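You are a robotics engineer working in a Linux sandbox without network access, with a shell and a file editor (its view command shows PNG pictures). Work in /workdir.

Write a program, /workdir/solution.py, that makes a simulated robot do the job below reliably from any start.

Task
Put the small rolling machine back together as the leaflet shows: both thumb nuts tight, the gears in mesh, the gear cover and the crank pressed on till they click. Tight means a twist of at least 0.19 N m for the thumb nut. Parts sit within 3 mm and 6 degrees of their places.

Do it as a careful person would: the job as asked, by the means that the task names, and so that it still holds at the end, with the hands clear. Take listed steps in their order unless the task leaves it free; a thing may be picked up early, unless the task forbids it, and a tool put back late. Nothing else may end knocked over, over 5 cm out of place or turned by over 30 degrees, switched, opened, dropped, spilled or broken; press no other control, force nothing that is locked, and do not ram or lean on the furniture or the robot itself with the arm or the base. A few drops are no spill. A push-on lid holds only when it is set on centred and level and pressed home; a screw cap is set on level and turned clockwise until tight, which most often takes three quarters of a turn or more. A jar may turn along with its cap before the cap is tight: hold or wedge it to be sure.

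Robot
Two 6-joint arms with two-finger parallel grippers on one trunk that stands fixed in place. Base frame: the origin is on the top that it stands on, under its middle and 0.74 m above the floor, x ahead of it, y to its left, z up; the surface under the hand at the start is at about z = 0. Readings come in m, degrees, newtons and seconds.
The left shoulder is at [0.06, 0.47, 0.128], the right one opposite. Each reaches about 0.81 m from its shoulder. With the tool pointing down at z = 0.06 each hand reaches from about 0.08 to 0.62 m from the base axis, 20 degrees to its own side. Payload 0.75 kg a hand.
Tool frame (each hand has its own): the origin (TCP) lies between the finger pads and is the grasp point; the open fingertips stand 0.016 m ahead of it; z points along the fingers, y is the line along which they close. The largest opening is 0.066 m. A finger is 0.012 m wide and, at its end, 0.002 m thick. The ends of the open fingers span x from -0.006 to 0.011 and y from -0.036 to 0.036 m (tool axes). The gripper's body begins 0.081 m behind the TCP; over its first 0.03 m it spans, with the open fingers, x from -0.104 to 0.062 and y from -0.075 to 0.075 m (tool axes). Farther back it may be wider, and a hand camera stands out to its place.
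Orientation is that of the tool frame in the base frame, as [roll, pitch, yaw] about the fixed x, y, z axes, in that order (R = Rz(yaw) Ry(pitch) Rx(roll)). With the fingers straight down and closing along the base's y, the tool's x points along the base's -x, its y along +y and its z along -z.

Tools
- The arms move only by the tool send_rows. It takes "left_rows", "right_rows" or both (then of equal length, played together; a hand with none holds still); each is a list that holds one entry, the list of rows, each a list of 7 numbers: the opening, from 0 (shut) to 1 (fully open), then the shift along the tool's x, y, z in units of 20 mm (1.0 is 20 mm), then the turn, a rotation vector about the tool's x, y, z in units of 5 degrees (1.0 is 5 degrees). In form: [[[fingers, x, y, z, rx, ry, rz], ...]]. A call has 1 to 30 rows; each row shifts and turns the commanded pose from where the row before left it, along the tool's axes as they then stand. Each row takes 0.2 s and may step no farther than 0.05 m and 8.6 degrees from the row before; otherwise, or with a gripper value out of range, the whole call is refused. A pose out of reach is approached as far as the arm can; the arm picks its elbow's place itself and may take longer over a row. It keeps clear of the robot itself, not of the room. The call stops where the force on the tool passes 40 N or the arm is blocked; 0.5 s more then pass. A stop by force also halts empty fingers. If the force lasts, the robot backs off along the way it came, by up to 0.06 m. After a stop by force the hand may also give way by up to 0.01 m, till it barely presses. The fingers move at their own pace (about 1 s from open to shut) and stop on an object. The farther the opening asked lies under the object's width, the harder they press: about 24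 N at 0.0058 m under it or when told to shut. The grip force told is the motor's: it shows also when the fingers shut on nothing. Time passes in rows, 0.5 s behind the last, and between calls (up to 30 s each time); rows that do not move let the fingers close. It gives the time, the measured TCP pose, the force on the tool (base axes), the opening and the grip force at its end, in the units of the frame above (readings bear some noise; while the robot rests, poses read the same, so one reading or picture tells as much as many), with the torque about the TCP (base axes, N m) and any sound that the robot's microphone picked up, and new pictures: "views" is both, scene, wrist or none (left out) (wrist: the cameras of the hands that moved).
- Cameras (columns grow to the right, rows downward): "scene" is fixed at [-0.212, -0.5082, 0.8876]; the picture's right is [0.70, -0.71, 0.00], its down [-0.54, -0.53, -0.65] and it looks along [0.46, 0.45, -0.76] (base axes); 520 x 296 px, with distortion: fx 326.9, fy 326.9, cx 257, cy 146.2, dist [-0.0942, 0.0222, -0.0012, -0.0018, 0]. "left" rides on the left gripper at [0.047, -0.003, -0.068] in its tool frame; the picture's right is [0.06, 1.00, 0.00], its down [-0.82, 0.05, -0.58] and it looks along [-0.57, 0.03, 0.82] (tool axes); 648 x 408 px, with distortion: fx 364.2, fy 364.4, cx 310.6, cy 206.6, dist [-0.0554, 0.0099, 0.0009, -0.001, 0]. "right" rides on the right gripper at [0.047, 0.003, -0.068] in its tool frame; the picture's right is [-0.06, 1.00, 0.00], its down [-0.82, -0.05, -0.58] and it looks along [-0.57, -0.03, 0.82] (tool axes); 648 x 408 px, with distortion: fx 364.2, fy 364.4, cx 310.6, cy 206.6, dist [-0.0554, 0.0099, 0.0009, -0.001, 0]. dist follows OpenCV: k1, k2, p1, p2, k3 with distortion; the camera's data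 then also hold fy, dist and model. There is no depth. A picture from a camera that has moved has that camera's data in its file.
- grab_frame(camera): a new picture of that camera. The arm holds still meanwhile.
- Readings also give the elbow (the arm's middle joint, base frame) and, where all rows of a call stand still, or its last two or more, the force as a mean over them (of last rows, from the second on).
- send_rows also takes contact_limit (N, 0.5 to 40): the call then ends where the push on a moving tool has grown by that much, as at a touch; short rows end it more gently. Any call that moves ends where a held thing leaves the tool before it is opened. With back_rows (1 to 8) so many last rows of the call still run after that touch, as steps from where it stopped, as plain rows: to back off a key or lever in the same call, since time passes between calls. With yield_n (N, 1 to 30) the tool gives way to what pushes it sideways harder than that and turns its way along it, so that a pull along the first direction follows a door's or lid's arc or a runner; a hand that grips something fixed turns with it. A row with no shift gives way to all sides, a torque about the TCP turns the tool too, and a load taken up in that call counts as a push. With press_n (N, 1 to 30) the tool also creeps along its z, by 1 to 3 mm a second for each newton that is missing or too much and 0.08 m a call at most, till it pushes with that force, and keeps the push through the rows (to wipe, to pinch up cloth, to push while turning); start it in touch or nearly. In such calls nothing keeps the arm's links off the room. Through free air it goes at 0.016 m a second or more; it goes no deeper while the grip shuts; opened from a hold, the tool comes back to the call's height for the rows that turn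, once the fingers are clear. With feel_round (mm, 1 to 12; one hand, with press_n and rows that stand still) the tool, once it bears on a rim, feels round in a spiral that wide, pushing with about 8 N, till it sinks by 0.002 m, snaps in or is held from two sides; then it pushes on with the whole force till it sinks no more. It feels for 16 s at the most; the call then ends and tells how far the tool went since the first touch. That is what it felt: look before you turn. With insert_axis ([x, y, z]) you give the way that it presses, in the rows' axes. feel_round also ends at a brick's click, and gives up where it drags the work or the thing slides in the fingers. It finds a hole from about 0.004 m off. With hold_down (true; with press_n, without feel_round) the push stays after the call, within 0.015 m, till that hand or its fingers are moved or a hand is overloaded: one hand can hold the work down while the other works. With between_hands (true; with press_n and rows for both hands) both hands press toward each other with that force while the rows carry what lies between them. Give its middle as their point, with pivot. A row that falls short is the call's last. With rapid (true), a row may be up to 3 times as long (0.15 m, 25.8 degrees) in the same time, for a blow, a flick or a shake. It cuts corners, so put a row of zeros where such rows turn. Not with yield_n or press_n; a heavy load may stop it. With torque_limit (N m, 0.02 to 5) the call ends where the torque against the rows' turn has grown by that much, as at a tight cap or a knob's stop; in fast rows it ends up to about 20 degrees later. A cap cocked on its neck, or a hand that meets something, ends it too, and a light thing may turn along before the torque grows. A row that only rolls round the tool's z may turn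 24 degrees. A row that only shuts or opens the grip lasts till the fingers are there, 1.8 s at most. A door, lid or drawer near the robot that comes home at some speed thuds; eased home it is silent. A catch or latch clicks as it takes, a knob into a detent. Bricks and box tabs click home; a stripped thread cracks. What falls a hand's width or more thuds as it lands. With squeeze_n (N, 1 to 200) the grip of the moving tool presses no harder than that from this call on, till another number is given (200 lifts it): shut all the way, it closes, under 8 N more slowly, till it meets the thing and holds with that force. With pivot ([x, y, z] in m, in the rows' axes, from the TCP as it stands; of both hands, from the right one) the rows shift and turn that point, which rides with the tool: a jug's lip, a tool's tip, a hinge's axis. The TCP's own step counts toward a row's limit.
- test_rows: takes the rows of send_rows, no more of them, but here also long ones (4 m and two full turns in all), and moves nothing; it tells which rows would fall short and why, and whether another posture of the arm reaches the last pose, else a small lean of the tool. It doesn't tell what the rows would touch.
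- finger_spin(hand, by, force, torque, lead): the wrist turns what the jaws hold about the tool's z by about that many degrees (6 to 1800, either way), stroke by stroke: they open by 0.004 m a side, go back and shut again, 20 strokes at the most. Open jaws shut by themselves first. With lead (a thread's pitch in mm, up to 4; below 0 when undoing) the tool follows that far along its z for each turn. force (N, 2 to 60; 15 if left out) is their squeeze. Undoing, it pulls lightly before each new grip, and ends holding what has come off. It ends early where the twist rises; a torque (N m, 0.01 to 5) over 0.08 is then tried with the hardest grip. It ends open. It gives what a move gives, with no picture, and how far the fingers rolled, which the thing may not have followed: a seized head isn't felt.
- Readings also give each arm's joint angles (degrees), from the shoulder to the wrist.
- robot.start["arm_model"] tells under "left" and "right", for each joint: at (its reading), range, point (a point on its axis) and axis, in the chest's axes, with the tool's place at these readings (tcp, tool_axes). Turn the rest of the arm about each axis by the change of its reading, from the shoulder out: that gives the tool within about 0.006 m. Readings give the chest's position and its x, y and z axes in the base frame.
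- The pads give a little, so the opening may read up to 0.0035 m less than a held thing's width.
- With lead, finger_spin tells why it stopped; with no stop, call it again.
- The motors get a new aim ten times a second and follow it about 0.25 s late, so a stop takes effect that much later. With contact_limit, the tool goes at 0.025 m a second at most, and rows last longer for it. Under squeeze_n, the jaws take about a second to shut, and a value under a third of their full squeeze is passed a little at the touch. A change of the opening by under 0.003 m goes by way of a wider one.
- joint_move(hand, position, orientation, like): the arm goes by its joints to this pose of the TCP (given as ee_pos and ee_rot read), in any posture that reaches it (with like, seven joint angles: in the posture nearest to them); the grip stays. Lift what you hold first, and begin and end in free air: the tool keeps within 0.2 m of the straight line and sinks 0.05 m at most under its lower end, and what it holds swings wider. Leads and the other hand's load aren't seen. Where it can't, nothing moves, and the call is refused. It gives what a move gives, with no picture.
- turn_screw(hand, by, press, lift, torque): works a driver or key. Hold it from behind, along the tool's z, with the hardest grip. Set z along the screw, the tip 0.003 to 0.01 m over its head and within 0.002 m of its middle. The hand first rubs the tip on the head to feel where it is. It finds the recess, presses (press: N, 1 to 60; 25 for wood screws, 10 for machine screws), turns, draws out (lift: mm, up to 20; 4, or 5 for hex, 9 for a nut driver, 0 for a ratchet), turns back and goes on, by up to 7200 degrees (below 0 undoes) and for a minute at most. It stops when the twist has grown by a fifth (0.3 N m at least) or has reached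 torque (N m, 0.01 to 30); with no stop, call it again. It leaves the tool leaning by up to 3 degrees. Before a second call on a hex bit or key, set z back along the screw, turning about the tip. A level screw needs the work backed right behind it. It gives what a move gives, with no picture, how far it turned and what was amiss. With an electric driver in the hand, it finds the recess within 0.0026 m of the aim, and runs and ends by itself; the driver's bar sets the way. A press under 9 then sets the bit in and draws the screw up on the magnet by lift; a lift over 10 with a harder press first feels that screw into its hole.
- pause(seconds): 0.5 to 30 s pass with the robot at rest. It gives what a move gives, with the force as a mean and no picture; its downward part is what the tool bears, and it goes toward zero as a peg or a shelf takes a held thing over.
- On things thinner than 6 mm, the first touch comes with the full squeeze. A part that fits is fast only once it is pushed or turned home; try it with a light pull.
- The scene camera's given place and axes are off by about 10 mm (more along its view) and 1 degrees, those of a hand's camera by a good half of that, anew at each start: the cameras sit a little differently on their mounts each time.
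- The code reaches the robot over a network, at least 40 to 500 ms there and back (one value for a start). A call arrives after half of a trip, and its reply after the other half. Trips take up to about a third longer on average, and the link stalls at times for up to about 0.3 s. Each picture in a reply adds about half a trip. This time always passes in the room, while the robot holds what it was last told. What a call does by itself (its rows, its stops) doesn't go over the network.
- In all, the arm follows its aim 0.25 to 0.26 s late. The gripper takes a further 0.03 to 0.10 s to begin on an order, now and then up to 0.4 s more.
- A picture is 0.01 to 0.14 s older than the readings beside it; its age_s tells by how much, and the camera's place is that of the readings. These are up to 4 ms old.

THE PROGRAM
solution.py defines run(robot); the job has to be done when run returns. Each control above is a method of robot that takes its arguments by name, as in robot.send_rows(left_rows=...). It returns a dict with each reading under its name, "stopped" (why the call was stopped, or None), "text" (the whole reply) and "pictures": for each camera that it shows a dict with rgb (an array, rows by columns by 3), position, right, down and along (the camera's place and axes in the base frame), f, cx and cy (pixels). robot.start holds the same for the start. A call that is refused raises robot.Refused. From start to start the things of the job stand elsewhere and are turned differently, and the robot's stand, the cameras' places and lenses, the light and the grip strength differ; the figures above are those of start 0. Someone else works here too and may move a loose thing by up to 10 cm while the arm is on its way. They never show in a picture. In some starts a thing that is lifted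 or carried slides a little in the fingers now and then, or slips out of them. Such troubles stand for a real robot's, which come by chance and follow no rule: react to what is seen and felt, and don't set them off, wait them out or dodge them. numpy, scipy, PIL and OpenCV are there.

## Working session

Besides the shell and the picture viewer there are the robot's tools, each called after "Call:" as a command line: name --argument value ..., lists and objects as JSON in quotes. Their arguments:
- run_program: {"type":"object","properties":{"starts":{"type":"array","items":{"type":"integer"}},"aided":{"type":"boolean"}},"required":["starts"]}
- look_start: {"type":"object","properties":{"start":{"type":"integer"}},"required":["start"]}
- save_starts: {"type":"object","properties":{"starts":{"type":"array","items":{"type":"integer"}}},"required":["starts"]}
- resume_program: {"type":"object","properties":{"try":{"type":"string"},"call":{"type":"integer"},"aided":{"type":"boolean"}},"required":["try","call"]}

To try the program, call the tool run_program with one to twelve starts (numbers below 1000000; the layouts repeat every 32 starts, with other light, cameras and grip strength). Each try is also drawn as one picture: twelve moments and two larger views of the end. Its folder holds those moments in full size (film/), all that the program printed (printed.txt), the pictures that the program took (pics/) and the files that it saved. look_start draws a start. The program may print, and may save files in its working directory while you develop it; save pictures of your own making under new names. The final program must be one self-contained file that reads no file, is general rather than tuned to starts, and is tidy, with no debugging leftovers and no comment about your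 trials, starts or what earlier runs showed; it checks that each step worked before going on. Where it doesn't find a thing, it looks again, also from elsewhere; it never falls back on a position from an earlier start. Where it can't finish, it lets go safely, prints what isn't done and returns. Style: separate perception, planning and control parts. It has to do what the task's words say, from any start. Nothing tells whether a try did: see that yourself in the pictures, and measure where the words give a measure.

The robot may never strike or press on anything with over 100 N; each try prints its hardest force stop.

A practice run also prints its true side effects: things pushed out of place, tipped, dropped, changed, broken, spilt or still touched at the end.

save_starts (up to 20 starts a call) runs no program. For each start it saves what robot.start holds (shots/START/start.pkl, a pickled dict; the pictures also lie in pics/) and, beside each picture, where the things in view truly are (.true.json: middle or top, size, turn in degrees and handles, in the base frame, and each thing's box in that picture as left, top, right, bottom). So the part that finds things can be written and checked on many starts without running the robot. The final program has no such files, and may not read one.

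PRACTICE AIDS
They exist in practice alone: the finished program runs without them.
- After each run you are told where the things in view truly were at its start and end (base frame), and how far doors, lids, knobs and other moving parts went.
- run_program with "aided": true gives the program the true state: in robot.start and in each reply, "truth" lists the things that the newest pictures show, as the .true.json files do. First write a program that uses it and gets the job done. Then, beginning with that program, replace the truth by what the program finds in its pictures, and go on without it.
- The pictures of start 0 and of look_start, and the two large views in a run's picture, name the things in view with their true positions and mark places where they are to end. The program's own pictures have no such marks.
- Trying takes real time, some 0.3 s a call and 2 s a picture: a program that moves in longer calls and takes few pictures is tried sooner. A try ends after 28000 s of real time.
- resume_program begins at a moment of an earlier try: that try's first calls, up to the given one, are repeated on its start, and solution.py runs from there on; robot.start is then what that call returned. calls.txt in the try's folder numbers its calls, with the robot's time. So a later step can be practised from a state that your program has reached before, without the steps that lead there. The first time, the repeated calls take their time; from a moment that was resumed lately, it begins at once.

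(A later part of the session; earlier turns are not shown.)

```bash
cd /workdir && ls && wc -l src/* x/* tools/*
```

```text
pics
runs
shots
solution.py
src
start0
tools
v
x
  182 src/a_base.py
  156 src/b_shapes.py
  118 src/c_kit.py
  266 src/d_vision.py
  139 src/g_plan.py
   66 src/h_grasp.py
  126 src/i_arm.py
   24 x/dev.py
   22 x/e1.py
   14 x/e2.py
   21 x/e3.py
   20 x/e4.py
  107 x/lab.py
    4 tools/build.py
   45 tools/core.py
   10 tools/crops.py
   29 tools/d1.py
   27 tools/feas.py
   60 tools/fingers.py
    9 tools/fits.py
   74 tools/hous.py
   35 tools/kin.py
   14 tools/lay.py
   22 tools/layplot.py
   41 tools/ld.py
   11 tools/mont.py
   11 tools/plot.py
   17 tools/t_cal.py
   43 tools/xlib.py
 1713 total
```

```bash
cd /workdir && cat src/a_base.py src/b_shapes.py
```

```text
"""Put the small rolling machine together.

The file has four parts: geometry and the models of robot and kit, perception,
planning, and control with the steps of the leaflet.  Lengths are in metres,
angles in radians, and poses are 4 x 4 matrices.
"""
import itertools
from dataclasses import dataclass
from functools import cached_property, lru_cache

import cv2
import numpy as np
from scipy.spatial.transform import Rotation

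MM = 1e-3
DEG = np.pi / 180
X, Y, Z = np.eye(3)


class Trouble(Exception):
    """A step did not work out."""


# ---------------------------------------------------------------------------
# Geometry
# ---------------------------------------------------------------------------

def rot(vector):
    return cv2.Rodrigues(np.asarray(vector, float))[0]


def rotvec(R):
    return Rotation.from_matrix(R).as_rotvec()


def pose(R=np.eye(3), p=(0, 0, 0)):
    T = np.eye(4)
    T[:3, :3] = R
    T[:3, 3] = p
    return T


def shift(x=0.0, y=0.0, z=0.0):
    return pose(p=(x, y, z))


def upright(p, yaw=0.0):
    return pose(rot(yaw * Z), p)


def twist(x):
    return pose(rot(x[3:6]), x[:3])


def untwist(T):
    return np.r_[T[:3, 3], rotvec(T[:3, :3])]


def inv(T):
    return pose(T[:3, :3].T, -T[:3, :3].T @ T[:3, 3])


def apply(T, points):
    return np.asarray(points) @ T[:3, :3].T + T[:3, 3]


def norm(v):
    return np.linalg.norm(v, axis=-1)


def unit(v):
    return v / (norm(v)[..., None] + 1e-12)


def wrap(angle, period=2 * np.pi):
    return (angle + period / 2) % period - period / 2


def yaw_of(T):
    return np.arctan2(T[1, 0] - T[0, 1], T[0, 0] + T[1, 1])


def lean_of(T):
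    return np.arccos(np.clip(T[2, 2], -1, 1))


def yaw_to(v):
    return np.arctan2(v[1], v[0])


def blend(A, B, t):
    """The pose a fraction t of the way from A to B."""
    R = A[:3, :3] @ rot(t * rotvec(A[:3, :3].T @ B[:3, :3]))
    return pose(R, A[:3, 3] + t * (B[:3, 3] - A[:3, 3]))


def sigmas(*values):
    """Three lengths in mm and three angles in degrees, as a twist."""
    return np.array(values, float) * np.repeat([MM, DEG], 3)


# ---------------------------------------------------------------------------
# The arm's kinematics
# ---------------------------------------------------------------------------

class Chain:
    """One arm: the pose that its joints read, and the pose that it truly has."""

    ELBOW = np.array([0.0594, 0.0, 0.3])
    FOREARM = 0.3
    HAND = 0.1995
    LOW = np.array([-150, -70, 24, -120, 12, -168]) * DEG
    HIGH = np.array([150, 66, 168, 120, 121, 168]) * DEG

    def __init__(self, side, shoulder):
        self.sign = 1 if side == "left" else -1
        self.shoulder = np.array(shoulder, float)
        self.offsets = np.zeros(6)
        self.sag = np.zeros(3)

    def links(self, q):
        """The tool's pose, and the axis of each joint with a point on it."""
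        s = self.sign
        waist = rot(-s * q[0] * Z)
        upper = waist @ rot(q[1] * Y)
        fore = upper @ rot(q[2] * Y)
        roll = fore @ rot(-s * q[3] * Z)
        hand = roll @ rot(q[4] * Y) @ rot(-s * q[5] * Z)
        elbow = self.shoulder + upper @ self.ELBOW
        wrist = elbow + self.FOREARM * fore[:, 2]
        axes = np.array([-s * Z, waist[:, 1], waist[:, 1], -s * fore[:, 2], roll[:, 1], -s * hand[:, 2]])
        points = np.array([self.shoulder, self.shoulder, elbow, wrist, wrist, wrist])
        return pose(hand, wrist + self.HAND * hand[:, 2]), axes, points

    def forward(self, q):
        return self.links(q)[0]

    def inverse(self, T):
        """Joints for a pose, elbow up and wrist bent down; None beyond the arm's length."""
        s = self.sign
        w = T[:3, 3] - self.HAND * T[:3, 2] - self.shoulder
        upper, far = norm(self.ELBOW), norm(w)
        if not 0.05 < far < upper + self.FOREARM:
            return None
        knee = np.arctan2(self.ELBOW[0], self.ELBOW[2])
        inner = np.arccos((upper ** 2 + far ** 2 - self.FOREARM ** 2) / (2 * upper * far))
        bend = np.arccos((far ** 2 - upper ** 2 - self.FOREARM ** 2) / (2 * upper * self.FOREARM))
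        heading = np.arctan2(w[1], w[0])
        lift = np.arctan2(norm(w[:2]), w[2]) - inner - knee
        M = (rot(heading * Z) @ rot((lift + bend + knee) * Y)).T @ T[:3, :3]
        return np.array([-s * heading, lift, bend + knee, -s * np.arctan2(M[1, 2], M[0, 2]),
                         np.arccos(np.clip(M[2, 2], -1, 1)), -s * np.arctan2(M[2, 1], -M[2, 0])])

    def jacobian(self, q, point=None):
        T, axes, points = self.links(q)
        point = T[:3, 3] if point is None else point
        return np.vstack([np.cross(axes, point - points).T, axes.T])

    @staticmethod
    def levers(q):
        """How far out the upper arm, the forearm and the hand point."""
        upper, fore = np.sin(q[1] + 0.2), np.sin(q[1] + q[2])
        return upper, fore, fore * np.cos(q[4]) + np.cos(q[1] + q[2]) * np.sin(q[4]) * np.cos(q[3])

    def slack(self, q, offsets=None, sag=None):
        """How far each joint truly stands from its reading."""
        slack = np.array(self.offsets if offsets is None else offsets)
        sag = self.sag if sag is None else sag
        upper, fore, hand = self.levers(q)
        slack[[1, 2, 4]] += sag * [upper + 0.6 * fore, fore - 1, hand]
        return slack

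    def true_pose(self, q):
        return self.forward(q + self.slack(q))

    def joints_for(self, T):
        """The readings at which the tool truly has this pose; None if out of reach."""
        true = self.inverse(T)
        if true is None:
            return None
        q = true - self.slack(true - self.offsets)
        return q if np.all(q > self.LOW) and np.all(q < self.HIGH) else None


# ---------------------------------------------------------------------------
# Shapes: what a thing looks like, and the room that it takes
# ---------------------------------------------------------------------------

class Shape:
    """Edges for the camera and solids for hiding and collisions; built in mm.

    An edge's sign is 1 where it is darker on its inner side, -1 where it is
    brighter there, and 0 where that depends on the background.
    """

    def __init__(self, name, pitch=1.5):
        self.name, self.pitch = name, pitch
        self.points, self.tangents, self.signs = np.zeros((0, 3)), np.zeros((0, 3)), np.zeros(0)
        self.flanks, self.cylinders, self.boxes = [], [], []

    def _add(self, points, tangents, sign):
        self.points = np.vstack([self.points, points * MM])
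        self.tangents = np.vstack([self.tangents, tangents])
        self.signs = np.r_[self.signs, np.full(len(points), sign)]
        return self

    def line(self, a, b, sign=0, pitch=None):
        a, b = np.array(a, float), np.array(b, float)
        n = max(1, int(norm(b - a) / (pitch or self.pitch)) - 1)
        t = np.arange(1, n + 1)[:, None] / (n + 1)
        return self._add(a + t * (b - a), np.tile(unit(b - a), (n, 1)), sign)

    def frame(self, hx, hy, z, x=0, sign=0, pitch=None):
        corners = [(x - hx, -hy, z), (x + hx, -hy, z), (x + hx, hy, z), (x - hx, hy, z)]
        for a, b in zip(corners, corners[1:] + corners[:1]):
            self.line(a, b, sign, pitch)
        return self

    def ring(self, r, z, x=0, sign=0):
        a = np.linspace(0, 2 * np.pi, max(16, int(2 * np.pi * r / self.pitch)), endpoint=False)
        c, s = np.cos(a), np.sin(a)
        return self._add(np.c_[x + r * c, r * s, z + 0 * a], np.c_[-s, c, 0 * a], sign)

    def flank(self, r, z0, z1, x=0, pitch=None):
        """The two lines along which a cylinder stands out from its background."""
        n = max(2, int((z1 - z0) / (pitch or self.pitch)))
        self.flanks.append((x * MM, r * MM, (z0 + (np.arange(n) + 0.5) * (z1 - z0) / n) * MM))
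        return self

    def cylinder(self, r, z0, z1, x=0):
        self.cylinders.append(np.array([x, r, z0, z1]) * MM)
        return self

    def box(self, hx, hy, z0, z1, x=0, y=0):
        self.boxes.append(np.array([[x - hx, y - hy, z0], [x + hx, y + hy, z1]]) * MM)
        return self

    def edges(self, eye):
        """Points, tangents and signs of the edges as seen from a place in the shape's frame."""
        points, tangents, signs = [self.points], [self.tangents], [self.signs]
        for x, r, heights in self.flanks:
            to_eye = eye[:2] - [x, 0]
            if norm(to_eye) < 1.3 * r:
                continue
            for side in (-1, 1):
                a = np.arctan2(to_eye[1], to_eye[0]) + side * np.arccos(r / norm(to_eye))
                points.append(np.c_[x + r * np.cos(a) + 0 * heights, r * np.sin(a) + 0 * heights, heights])
                tangents.append(np.tile(Z, (len(heights), 1)))
                signs.append(0 * heights)
        return np.vstack(points), np.vstack(tangents), np.concatenate(signs)

    def hides(self, points, eye, grow):
        """Which points the solids, grown by so much, hide from the eye."""
        ray = eye - points
        ray[np.abs(ray) < 1e-9] = 1e-9
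        hidden = np.zeros(len(points), bool)
        for low, high in self.boxes:
            t0, t1 = (low - grow - points) / ray, (high + grow - points) / ray
            enter, leave = np.minimum(t0, t1).max(1), np.maximum(t0, t1).min(1)
            hidden |= np.maximum(enter, 0) < np.minimum(leave, 1)
        for x, r, z0, z1 in self.cylinders:
            p, d = points[:, :2] - [x, 0], ray[:, :2]
            dd = (d * d).sum(1)
            middle = -(p * d).sum(1) / dd
            half = np.sqrt(np.maximum(middle ** 2 - ((p * p).sum(1) - (r + grow) ** 2) / dd, 0))
            t0, t1 = (z0 - grow - points[:, 2]) / ray[:, 2], (z1 + grow - points[:, 2]) / ray[:, 2]
            enter = np.maximum(middle - half, np.minimum(t0, t1))
            leave = np.minimum(middle + half, np.maximum(t0, t1))
            hidden |= np.maximum(enter, 0) < np.minimum(leave, 1)
        return hidden

    def distance(self, points):
        """How far points are from the solids; below 0 inside."""
        gaps = []
        if self.boxes:
            low, high = np.array(self.boxes).transpose(1, 0, 2)[:, :, None]
            gaps.append(np.maximum(low - points, points - high))
        for x, r, z0, z1 in self.cylinders:
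            side = np.hypot(points[:, 0] - x, points[:, 1]) - r
            gaps.append(np.c_[side, np.minimum(side, 0), np.maximum(z0 - points[:, 2], points[:, 2] - z1)][None])
        gaps = np.concatenate(gaps)
        outside = np.maximum(gaps, 0)
        return (np.sqrt(np.einsum("snk,snk->sn", outside, outside)) + np.minimum(gaps.max(2), 0)).min(0)

    @cached_property
    def corners(self):
        points = [np.array(list(itertools.product(*box.T))) for box in self.boxes]
        a = np.arange(8) * np.pi / 4
        points += [np.c_[x + r * np.cos(a), r * np.sin(a), z + 0 * a] for x, r, *ends in self.cylinders for z in ends]
        return np.vstack(points)

    @cached_property
    def skin(self):
        """Points all over the solids."""
        def steps(a, b, pitch):
            return np.linspace(a, b, int((b - a) / pitch) + 2)
        points = []
        for low, high in self.boxes:
            pitch = max(6 * MM, norm(high - low) / 18)
            grid = np.array(list(itertools.product(*(steps(a, b, pitch) for a, b in zip(low, high)))))
            points.append(grid[np.any(np.isclose(grid, low) | np.isclose(grid, high), 1)])
        for x, r, z0, z1 in self.cylinders:
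            pitch = max(6 * MM, r / 2)
            a, z = (v.ravel() for v in np.meshgrid(steps(0, 2 * np.pi, pitch / r)[1:], steps(z0, z1, pitch)))
            points += [np.c_[x + r * np.cos(a), r * np.sin(a), z], [[x, 0, z1]]]
        return np.vstack(points)


@dataclass(eq=False)
class Thing:
    shape: Shape
    pose: np.ndarray


@lru_cache(None)
def hand_shape(gap):
    """The room that a hand takes with its fingers so many mm apart, in the tool's frame."""
    shape = Shape("hand")
    slices = [(16, 12, -2, 9.5, 3.5), (12, 8, -4, 10.5, 5.3), (8, 0, -7, 12, 8.7), (0, -10, -11, 14, 13),
              (-10, -22, -15, 17, 19), (-22, -36, -21, 30, 32), (-36, -81, -35, 40, 45)]
    for front, back, x0, x1, thick in slices:
        inner = max(0.0, (16 - front) * 0.1)
        for side in (-1, 1):
            shape.box((x1 - x0) / 2, (thick - inner) / 2, back, front, (x0 + x1) / 2, side * (gap + thick + inner) / 2)
    shape.box(26, 25, -100, -57, 53).box(86, 78, -114, -78, -21).box(88, 48, -165, -114, -22)
    return shape


def finger_shape(opening):
    """The outlines that the fingers show to their own camera, in the tool's frame."""
    shape = Shape("fingers", 1.2)
    for side in (1, -1):
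        def at(x, y, z):
            return x, side * (y + opening / MM / 2), z
        shape.line(at(-1.2, 0, 16), at(6.5, 0, 16), -side, 1.0)
        shape.line(at(-1.2, 0, 16), at(-25.5, 6.7, -50.3), side, 2.2)
        shape.line(at(8.92, 2.13, 15), at(12.0, 8.87, -0.4), -side, 1.0)
    return shape
```

```bash
cd /workdir && cat src/c_kit.py src/d_vision.py
```

```text
# The kit, in mm.  Each part has its origin in its lowest face and z up; the
# machine's frame is that of the housing, with x toward the long roller.
DECK, ROD_TOP, PLATE_SEAT = 26, 156, 136
ROD_X, SLOT_X, ROLLER_X = 54, 32, 13
STUB, BARREL_TOP = 11, 120.5
TOOTH = 36 * DEG


def housing_shape():
    shape = Shape("end housing", 2.0).frame(66, 33, DECK, pitch=4).box(66, 33, 0, DECK)
    shape.ring(6.45, DECK, ROLLER_X, 1).ring(4.4, DECK, -ROLLER_X, 1)
    for side in (-1, 1):
        shape.frame(3.4, 10.45, DECK, side * SLOT_X, 1, 3).cylinder(3, DECK, ROD_TOP, side * ROD_X)
        shape.flank(2.95, DECK + 8, 138, side * ROD_X, 5).ring(2.5, ROD_TOP, side * ROD_X)
    return shape


def roller_shape(name, length):
    shape = Shape(name).cylinder(4, 0, length - 1.5).cylinder(12.5, STUB + 0.5, BARREL_TOP - 0.5)
    shape.ring(12.05, BARREL_TOP).ring(12.5, STUB + 0.5).flank(12.5, STUB + 3, BARREL_TOP - 2, pitch=4)
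    return shape.ring(2.5, length).flank(4, BARREL_TOP + 2, length - 2, pitch=2)


def wiper_shape():
    shape = Shape("blue wiper").box(2.55, 10.05, 0, 120).frame(2.55, 10.05, 120).frame(2.55, 10.05, 0)
    for x, y in itertools.product((-2.55, 2.55), (-10.05, 10.05)):
        shape.line((x, y, 0), (x, y, 120), pitch=4)
    return shape


def plate_shape():
    shape = Shape("side plate").box(66, 27, 0, 6).frame(66, 27, 6, pitch=3.5)
    for side in (-1, 1):
        shape.ring(7.4, 6, side * ROLLER_X).ring(3.6, 6, side * ROD_X)
    return shape


def gear_shape():
    shape = Shape("brass gear", 1.1).ring(4.4, 10, sign=1).cylinder(14.5, 0, 10)
    for k, side in itertools.product(range(10), (-1, 1)):
        a, b, c = np.array([[9.7, side * 1.7, 10], [12.5, side * 1.62, 10], [15, side * 0.8, 10]]) @ rot(-k * TOOTH * Z)
        shape.line(a, b, pitch=0.9).line(b, c, pitch=0.8)
    return shape


def cover_shape():
    shape = Shape("gear cover", 1.3).box(34, 21, 0, 26).frame(34, 21, 26, pitch=2.5)
    return shape.ring(4.8, 26, ROLLER_X, 1).ring(4.8, 26, -ROLLER_X, 1)


def crank_shape():
    shape = Shape("crank", 1.3).cylinder(8.7, 0, 17.9).ring(8.78, 17.9).flank(8.78, 4, 17)
    shape.cylinder(8.7, 4, 35, 65.4).ring(8.7, 34.4, 65.4).flank(8.77, 7, 33, 65.4, 2).box(32, 6.6, 0, 4, 40)
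    return shape.line((8, 6.7, 4), (58, 6.7, 4), pitch=2).line((8, -6.7, 4), (58, -6.7, 4), pitch=2)


HOUSING, WIPER, PLATE = housing_shape(), wiper_shape(), plate_shape()
GEAR, COVER, CRANK = gear_shape(), cover_shape(), crank_shape()
LONG_ROLLER, SHORT_ROLLER = roller_shape("long roller", 168), roller_shape("short roller", 152)
TUBE = Shape("spacer tube", 1.2).cylinder(6.4, 0, 110).ring(6.45, 110).ring(3.64, 110, sign=1).ring(6.5, 0)
TUBE.flank(6.5, 2, 108, pitch=4)
BUSH = Shape("nylon bush", 1.3).cylinder(10.4, 6.2, 14).cylinder(7, 0, 6.2).ring(10.43, 14).ring(10.43, 6.25)
BUSH.ring(4.35, 14, sign=1)
NUT = Shape("thumb nut", 1.3).cylinder(12.6, 7.4, 16.6).cylinder(7, 0, 7.4).ring(12.44, 17).ring(12.74, 7.4)
NUT.ring(3.54, 17, sign=1)

RACK = Shape("rack").box(90, 65, 0, 20)
MAST = Shape("mast").cylinder(48, 0, 110).cylinder(40, 110, 450, -25)
FOOT = Shape("foot of an arm").cylinder(105, 0, 22).cylinder(65, 22, 55)
ARM_LINK = Shape("link of an arm").cylinder(55, -30, 330)
ARM_HAND = Shape("other hand").box(105, 90, -215, -60, -15).box(45, 75, -60, 25)
LEAFLET = Shape("leaflet")
for rise in range(0, 265, 53):
    LEAFLET.box(12, 215, rise, rise + 53, 0.45 * (rise + 26))


@dataclass(frozen=True)
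class Handling:
    """How a part is gripped and set in; lengths in mm."""
    width: float             # between the fingers
    tips: float              # height of the fingertips on the part
    turns: tuple = ()        # the tool's yaws on the part; any if none is given
    period: float = 0        # turns of the part by this change nothing; 0 for a round one
    lift: float = 30         # straight up from where it waits


HALF_TURN = (0, np.pi)
HANDLING = {
    LONG_ROLLER: Handling(25, 97), SHORT_ROLLER: Handling(25, 97),
    WIPER: Handling(20, 96, HALF_TURN, np.pi), TUBE: Handling(12, 86, lift=36),
    PLATE: Handling(54, -5, HALF_TURN, np.pi), BUSH: Handling(20, 7.7), NUT: Handling(24, 7.5),
    GEAR: Handling(28.5, 2.3, tuple(np.arange(10) * TOOTH), TOOTH),
    COVER: Handling(42, 9, HALF_TURN, np.pi), CRANK: Handling(16.8, 4, HALF_TURN, 2 * np.pi),
}


@dataclass(frozen=True)
class Step:
    """Where a part goes in the machine; lengths in mm."""
    shape: Shape
    x: float
    seat: float              # height of its foot in the end
    mouth: float             # height of its foot where it first has to find its way in
    start: float             # height of its foot from which it comes straight down


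STEPS = [
    Step(LONG_ROLLER, ROLLER_X, DECK - STUB, DECK, DECK), Step(SHORT_ROLLER, -ROLLER_X, DECK - STUB, DECK, DECK),
    Step(WIPER, SLOT_X, 14, DECK, DECK), Step(WIPER, -SLOT_X, 14, DECK, DECK),
    Step(TUBE, ROD_X, DECK, ROD_TOP, ROD_TOP), Step(TUBE, -ROD_X, DECK, ROD_TOP, ROD_TOP),
    Step(PLATE, 0, PLATE_SEAT, ROD_TOP, 183),
    Step(BUSH, ROLLER_X, PLATE_SEAT, 183, 183), Step(BUSH, -ROLLER_X, PLATE_SEAT, 167, 167),
    Step(NUT, ROD_X, 142, ROD_TOP, ROD_TOP), Step(NUT, -ROD_X, 142, ROD_TOP, ROD_TOP),
    Step(GEAR, ROLLER_X, 150, 183, 183), Step(GEAR, -ROLLER_X, 150, 167, 167),
    Step(COVER, 0, 142, 160, 183), Step(CRANK, ROLLER_X, 170, 183, 183),
]


# ---------------------------------------------------------------------------
# Perception: fitting a shape to a picture
# ---------------------------------------------------------------------------

LINEAR = ((np.arange(256) / 255) ** 2.2).astype(np.float32)


def sample(image, pixels):
    pixels = np.ascontiguousarray(pixels, np.float32)
    return cv2.remap(image, pixels, None, cv2.INTER_LINEAR, borderMode=cv2.BORDER_REPLICATE)


class Picture:
    """A picture in linear light with its lens, and where the camera stood."""

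    def __init__(self, data):
        self.rgb = np.asarray(data["rgb"], np.uint8)
        light = cv2.GaussianBlur(LINEAR[self.rgb], (0, 0), 0.6)
        self.light = light * np.float32(0.25 / max(np.percentile(light[::4, ::4, 1], 65), 0.01))
        self.size = np.array(self.rgb.shape[1::-1])
        self.focal = np.array([data["f"], data.get("fy", data["f"])])
        self.centre = np.array([data["cx"], data["cy"]])
        self.lens = np.array(data.get("dist", np.zeros(5)), float)
        u, _, v = np.linalg.svd(np.c_[data["right"], data["down"], data["along"]])
        self.pose = pose(u @ v, data["position"])
        self.free = np.zeros(self.rgb.shape[:2], np.float32)
        self.free[3:-3, 3:-3] = 1
        self.joints = None
        self._maps = {}

    def project(self, points):
        """Pixels of points in the camera's frame."""
        depth = np.maximum(points[..., 2], 0.004)
        x, y = points[..., 0] / depth, points[..., 1] / depth
        r = np.minimum(x * x + y * y, 2)
        k1, k2, p1, p2, k3 = self.lens
        bent = np.stack([x * k + 2 * p1 * x * y + p2 * (r + 2 * x * x),
                         y * k + 2 * p2 * x * y + p1 * (r + 2 * y * y)], -1)
        return bent * self.focal + self.centre

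    def pixels(self, points):
        """Pixels of points in the base frame."""
        return self.project(apply(inv(self.pose), points))

    def shows(self, points):
        return sample(self.free, self.pixels(np.atleast_2d(points))[None])[0] > 0.99

    def mask_fingers(self, mount, opening):
        outline = np.array([[30, 70, -36], [30, 14, -36], [15.9, 17.4, -20], [8.9, 2.1, 15.5], [8.7, 0, 16],
                            [-1.2, 0, 16], [-25.5, 6.7, -50.3]]) * MM + opening / 2 * Y
        covered = np.zeros(self.free.shape, np.uint8)
        for side in (1, -1):
            pixels = self.project(apply(inv(mount), outline * [1, side, 1]))
            border = self.centre[0] + side * 2000
            polygon = np.vstack([pixels, [[pixels[-1, 0], 900], [border, 900], [border, pixels[0, 1]]]])
            cv2.fillPoly(covered, [np.clip(polygon, -3000, 3000).astype(np.int32)], 1)
        self.free[cv2.dilate(covered, np.ones((7, 7), np.uint8)) > 0] = 0

    def edge_map(self, blur):
        """Smoothed edge directions: two channels regardless of sign, two with it."""
        if 0 not in self._maps:
            tone = np.sqrt(self.light) * 255
            gx, gy = cv2.Sobel(tone, -1, 1, 0) / 4, cv2.Sobel(tone, -1, 0, 1) / 4
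            energy = (gx * gx + gy * gy).sum(2)
            scale = self.free / (energy + 20.0 ** 2)
            signed = self.free / np.sqrt(3 * (energy + 40.0 ** 2))
            self._maps[0] = np.dstack([(gx * gx - gy * gy).sum(2) * scale, 2 * (gx * gy).sum(2) * scale,
                                       gx.sum(2) * signed, gy.sum(2) * signed])
        if blur not in self._maps:
            self._maps[blur] = cv2.GaussianBlur(self._maps[0], (0, 0), blur) * np.float32(np.hypot(1, blur / 1.5))
        return self._maps[blur]

    def find_edges(self, pixels, normals, signs, reach):
        """How far along its normal each pixel is from the likeliest edge, and that edge's strength."""
        half = np.ceil(reach.max()) + 2
        steps = np.arange(-half - 1, half + 1.1, 0.5)
        along = normals[:, ::-1] * [1, -1]
        line = pixels[:, None] + steps[None, :, None] * normals[:, None]
        light = sum(sample(self.light, line + k * along[:, None]) for k in (-1, 0, 1)) / 3
        tone = np.sqrt(light) * 255
        change, steps = tone[:, 4:] - tone[:, :-4], steps[2:-2]
        strength = norm(change) * (change.sum(2) * signs[:, None] >= 0)
        peaks = np.zeros_like(strength)
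        peaks[:, 1:-1] = strength[:, 1:-1] * (strength[:, 1:-1] >= np.maximum(strength[:, :-2], strength[:, 2:]))
        liking = np.minimum(peaks, 50 + 0.1 * peaks) * np.exp(-(steps / reach[:, None]) ** 2)
        liking *= np.abs(steps) <= reach[:, None] + 0.25
        rows, best = np.arange(len(pixels)), liking.argmax(1)
        slope = norm(light[:, 4:] - light[:, :-4])
        near = np.clip(best[:, None] + np.arange(-2, 3), 1, len(steps) - 2)
        top = near[rows, slope[rows[:, None], near].argmax(1)]
        a, b, c = slope[rows, top - 1], slope[rows, top], slope[rows, top + 1]
        offset = steps[top] + 0.5 * np.clip(0.5 * (a - c) / np.minimum(a - 2 * b + c, -1e-9), -1, 1)
        return offset, peaks[rows, best] * (liking[rows, best] > 0)


@dataclass
class Fit:
    pose: np.ndarray        # of the thing, in the base frame
    information: np.ndarray  # what the edges tell of a twist in the thing's frame
    spread: np.ndarray      # root of the twist's covariance afterwards
    support: float          # share of the edge points in view that lie on an edge
    count: int              # edge points in view


def spread_about(pivot, *values):
    """Root of a twist's covariance: so many mm along, and degrees about, axes through a pivot."""
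    T = pivot if np.ndim(pivot) == 2 else pose(p=pivot)
    R, p = T[:3, :3], T[:3, 3]
    return np.block([[R, np.cross(p, R.T).T], [np.zeros((3, 3)), R]]) * sigmas(*values)


def visible_edges(picture, shape, T, others):
    eye = picture.pose[:3, 3]
    own_eye = apply(inv(T), eye)
    points, tangents, signs = shape.edges(own_eye)
    seen = ~shape.hides(points, own_eye, -0.35 * MM)
    for other, place in others:
        seen &= ~other.hides(apply(inv(place) @ T, points), apply(inv(place), eye), 0.6 * MM)
    return points[seen], tangents[seen], signs[seen]


def linearise(picture, T, points, tangents):
    """Pixels, edge normals, and how a twist of the thing moves each pixel along its normal."""
    to_camera = inv(picture.pose) @ T
    pixels = picture.project(apply(to_camera, points))
    moves = np.stack([picture.project(apply(to_camera, points + 1e-5 * e)) - pixels for e in (X, Y, Z)], 1) / 1e-5
    along = unit(np.einsum("nk,nkc->nc", tangents, moves))
    normals = along[:, ::-1] * [-1, 1]
    slopes = np.einsum("nkc,nc->nk", moves, normals)
    return pixels, normals, np.hstack([slopes, np.cross(points, slopes)])


def search(picture, shape, T, spread, others):
    """The best pose within the spread, by annealing a cloud of poses on the edge map."""
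    rng = np.random.default_rng(0)
    points, tangents, signs = visible_edges(picture, shape, T, others)
    near = norm((picture.pixels(apply(T, points)) - picture.centre) / picture.size) < 0.8
    chosen = rng.permutation(np.flatnonzero(near))[:220]
    if len(chosen) < 8:
        return np.zeros(spread.shape[1])
    points, tangents, signs = points[chosen], tangents[chosen], signs[chosen]
    _, normals, J = linearise(picture, T, points, tangents)
    J = J @ spread
    wobble = np.sqrt(np.mean((J * J).sum(1)))
    if wobble < 0.7:
        return np.zeros(spread.shape[1])
    nx, ny = normals.T
    plain = signs == 0
    wanted = np.c_[(nx * nx - ny * ny) * plain, 2 * nx * ny * plain, nx * signs, ny * signs].astype(np.float32)
    to_camera = inv(picture.pose) @ T

    def scores(cloud, blur):
        twists = cloud @ spread.T
        R = (to_camera[:3, :3] @ Rotation.from_rotvec(twists[:, 3:]).as_matrix()).astype(np.float32)
        moved = points.astype(np.float32) @ R.transpose(0, 2, 1)
        moved += apply(to_camera, twists[:, :3])[:, None].astype(np.float32)
        found = np.einsum("snc,nc->sn", sample(picture.edge_map(blur), picture.project(moved)), wanted)
        return np.minimum(found, 0.9).mean(1) - 0.003 * (cloud * cloud).sum(1)

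    blurs = [b for b in (8, 4, 2) if b < wobble / 2] + [1, 1]
    cloud = rng.normal(size=(3000 if wobble > 4 else 800, spread.shape[1])) * 1.2
    cloud[0] = 0
    for blur in blurs:
        root = np.linalg.cholesky(np.linalg.inv(np.eye(J.shape[1]) + J.T @ J / len(J) / (0.6 * blur) ** 2))
        for keep in (40, 15):
            elite = cloud[np.argsort(-scores(cloud, blur))[:keep]]
            cloud = np.vstack([elite, np.repeat(elite, 400 // keep, 0)])
            cloud[keep:] += rng.normal(size=cloud[keep:].shape) @ root.T * rng.uniform(0.2, 1, (len(cloud) - keep, 1))
    return cloud[np.argmax(scores(cloud, 1))]


def locate(picture, shape, guess, spread, others=()):
    """Fit a shape to a picture, from a guess of its pose and the spread of that guess."""
    k = spread.shape[1]
    z = search(picture, shape, guess, spread, others)
    for reach in (3.0, 2.0, 1.5, 1.5):
        T = guess @ twist(spread @ z)
        points, tangents, signs = visible_edges(picture, shape, T, others)
        seen = picture.shows(apply(T, points)) if len(points) else np.zeros(0, bool)
        if seen.sum() < 8:
            return Fit(guess, np.zeros((6, 6)), spread, 0.0, int(seen.sum()))
        pixels, normals, J = linearise(picture, T, points[seen], tangents[seen])
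        offset, strength = picture.find_edges(pixels, normals, signs[seen], np.full(len(pixels), reach))
        trust = strength ** 2 / (strength ** 2 + 14.0 ** 2) / 0.45 ** 2
        A, step = J @ spread, np.zeros(k)
        for _ in range(5):
            miss = offset - A @ step
            weight = trust / (1 + (miss / (0.35 * reach)) ** 2) ** 2
            H = A.T @ (A * weight[:, None]) + np.eye(k)
            step = np.linalg.solve(H, A.T @ (weight * offset) - z)
        z = z + step
    support = np.mean((np.abs(miss) < 0.9) * np.minimum(strength / 16, 1))
    after = spread @ np.linalg.cholesky(np.linalg.inv(H))
    return Fit(guess @ twist(spread @ z), J.T @ (J * weight[:, None]), after, float(support), len(pixels))


# ---------------------------------------------------------------------------
# Perception: calibrating a hand's camera and its arm
# ---------------------------------------------------------------------------

def fit_mount(shots, mount):
    """How the camera sits on the hand, from (picture, opening) pairs that show the fingers."""
    tool = inv(mount)
    spread = spread_about(mount, 5, 5, 7, 0.5, 0.5, 0.5)
    support = []
    for picture, opening in shots:
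        picture.pose = np.eye(4)
        fit = locate(picture, finger_shape(opening), tool, spread)
        support.append(fit.support)
        if fit.support > 0.7:
            tool, spread = fit.pose, fit.spread
    if max(support) <= 0.7:
        raise Trouble("the hand's camera does not show its fingers")
    return inv(tool)


class Calibration:
    """Joint offsets, sag and camera mount of an arm, from views of one thing on the table."""

    PRIOR = np.r_[np.array([1.5, 0.35, 0.35, 3, 3, 4, 0.2, 0.2, 0.3]) * DEG,
                  sigmas(0.5, 0.15, 0.4, 0.1, 0.3, 0.2), sigmas(30, 30, 0.3, 0.02, 0.02, 10)]
    SCATTER = np.diag(sigmas(0.25, 0.25, 0.25, 0.06, 0.06, 0.06) ** 2)

    def __init__(self, chain, mount, landmark):
        self.chain, self.first_mount, self.first_landmark = chain, mount, landmark
        self.x = np.r_[chain.offsets, chain.sag, np.zeros(12)]
        self.root = np.diag(self.PRIOR)
        self.views = []

    def mount(self, x=None):
        return twist((self.x if x is None else x)[9:15]) @ self.first_mount

    def landmark(self, x=None):
        return self.first_landmark @ twist((self.x if x is None else x)[15:])

    def seen_from(self, q, x):
        return inv(self.chain.forward(q + self.chain.slack(q, x[:6], x[6:9])) @ self.mount(x)) @ self.landmark(x)

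    def miss(self, q, seen, x):
        D = inv(seen) @ self.seen_from(q, x)
        return np.r_[D[:3, 3], rotvec(D[:3, :3])]

    def slopes(self, q, seen):
        here = self.miss(q, seen, self.x)
        return np.array([self.miss(q, seen, self.x + e) - here for e in 1e-6 * np.eye(len(self.x))]).T / 1e-6

    def spread(self, q):
        """How far off the landmark may appear from these joints."""
        A = self.slopes(q, self.seen_from(q, self.x)) @ self.root
        return np.linalg.cholesky(2 * A @ A.T + 9 * self.SCATTER)

    def add(self, q, seen, information):
        covariance = np.linalg.inv(information + np.eye(6)) + self.SCATTER
        self.views.append((q, seen, np.linalg.inv(np.linalg.cholesky(covariance))))
        for _ in range(4):
            H, b = np.diag(self.PRIOR ** -2), self.x / self.PRIOR ** 2
            for joints, found, whiten in self.views:
                r, A = whiten @ self.miss(joints, found, self.x), whiten @ self.slopes(joints, found)
                weight = 1 / (1 + r @ r / 30) if len(self.views) > 3 else 1
                H, b = H + weight * A.T @ A, b + weight * A.T @ r
            self.x = self.x - np.linalg.solve(H, b)
        self.root = np.linalg.cholesky(np.linalg.inv(H))
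        self.chain.offsets, self.chain.sag = self.x[:6], self.x[6:9]
```

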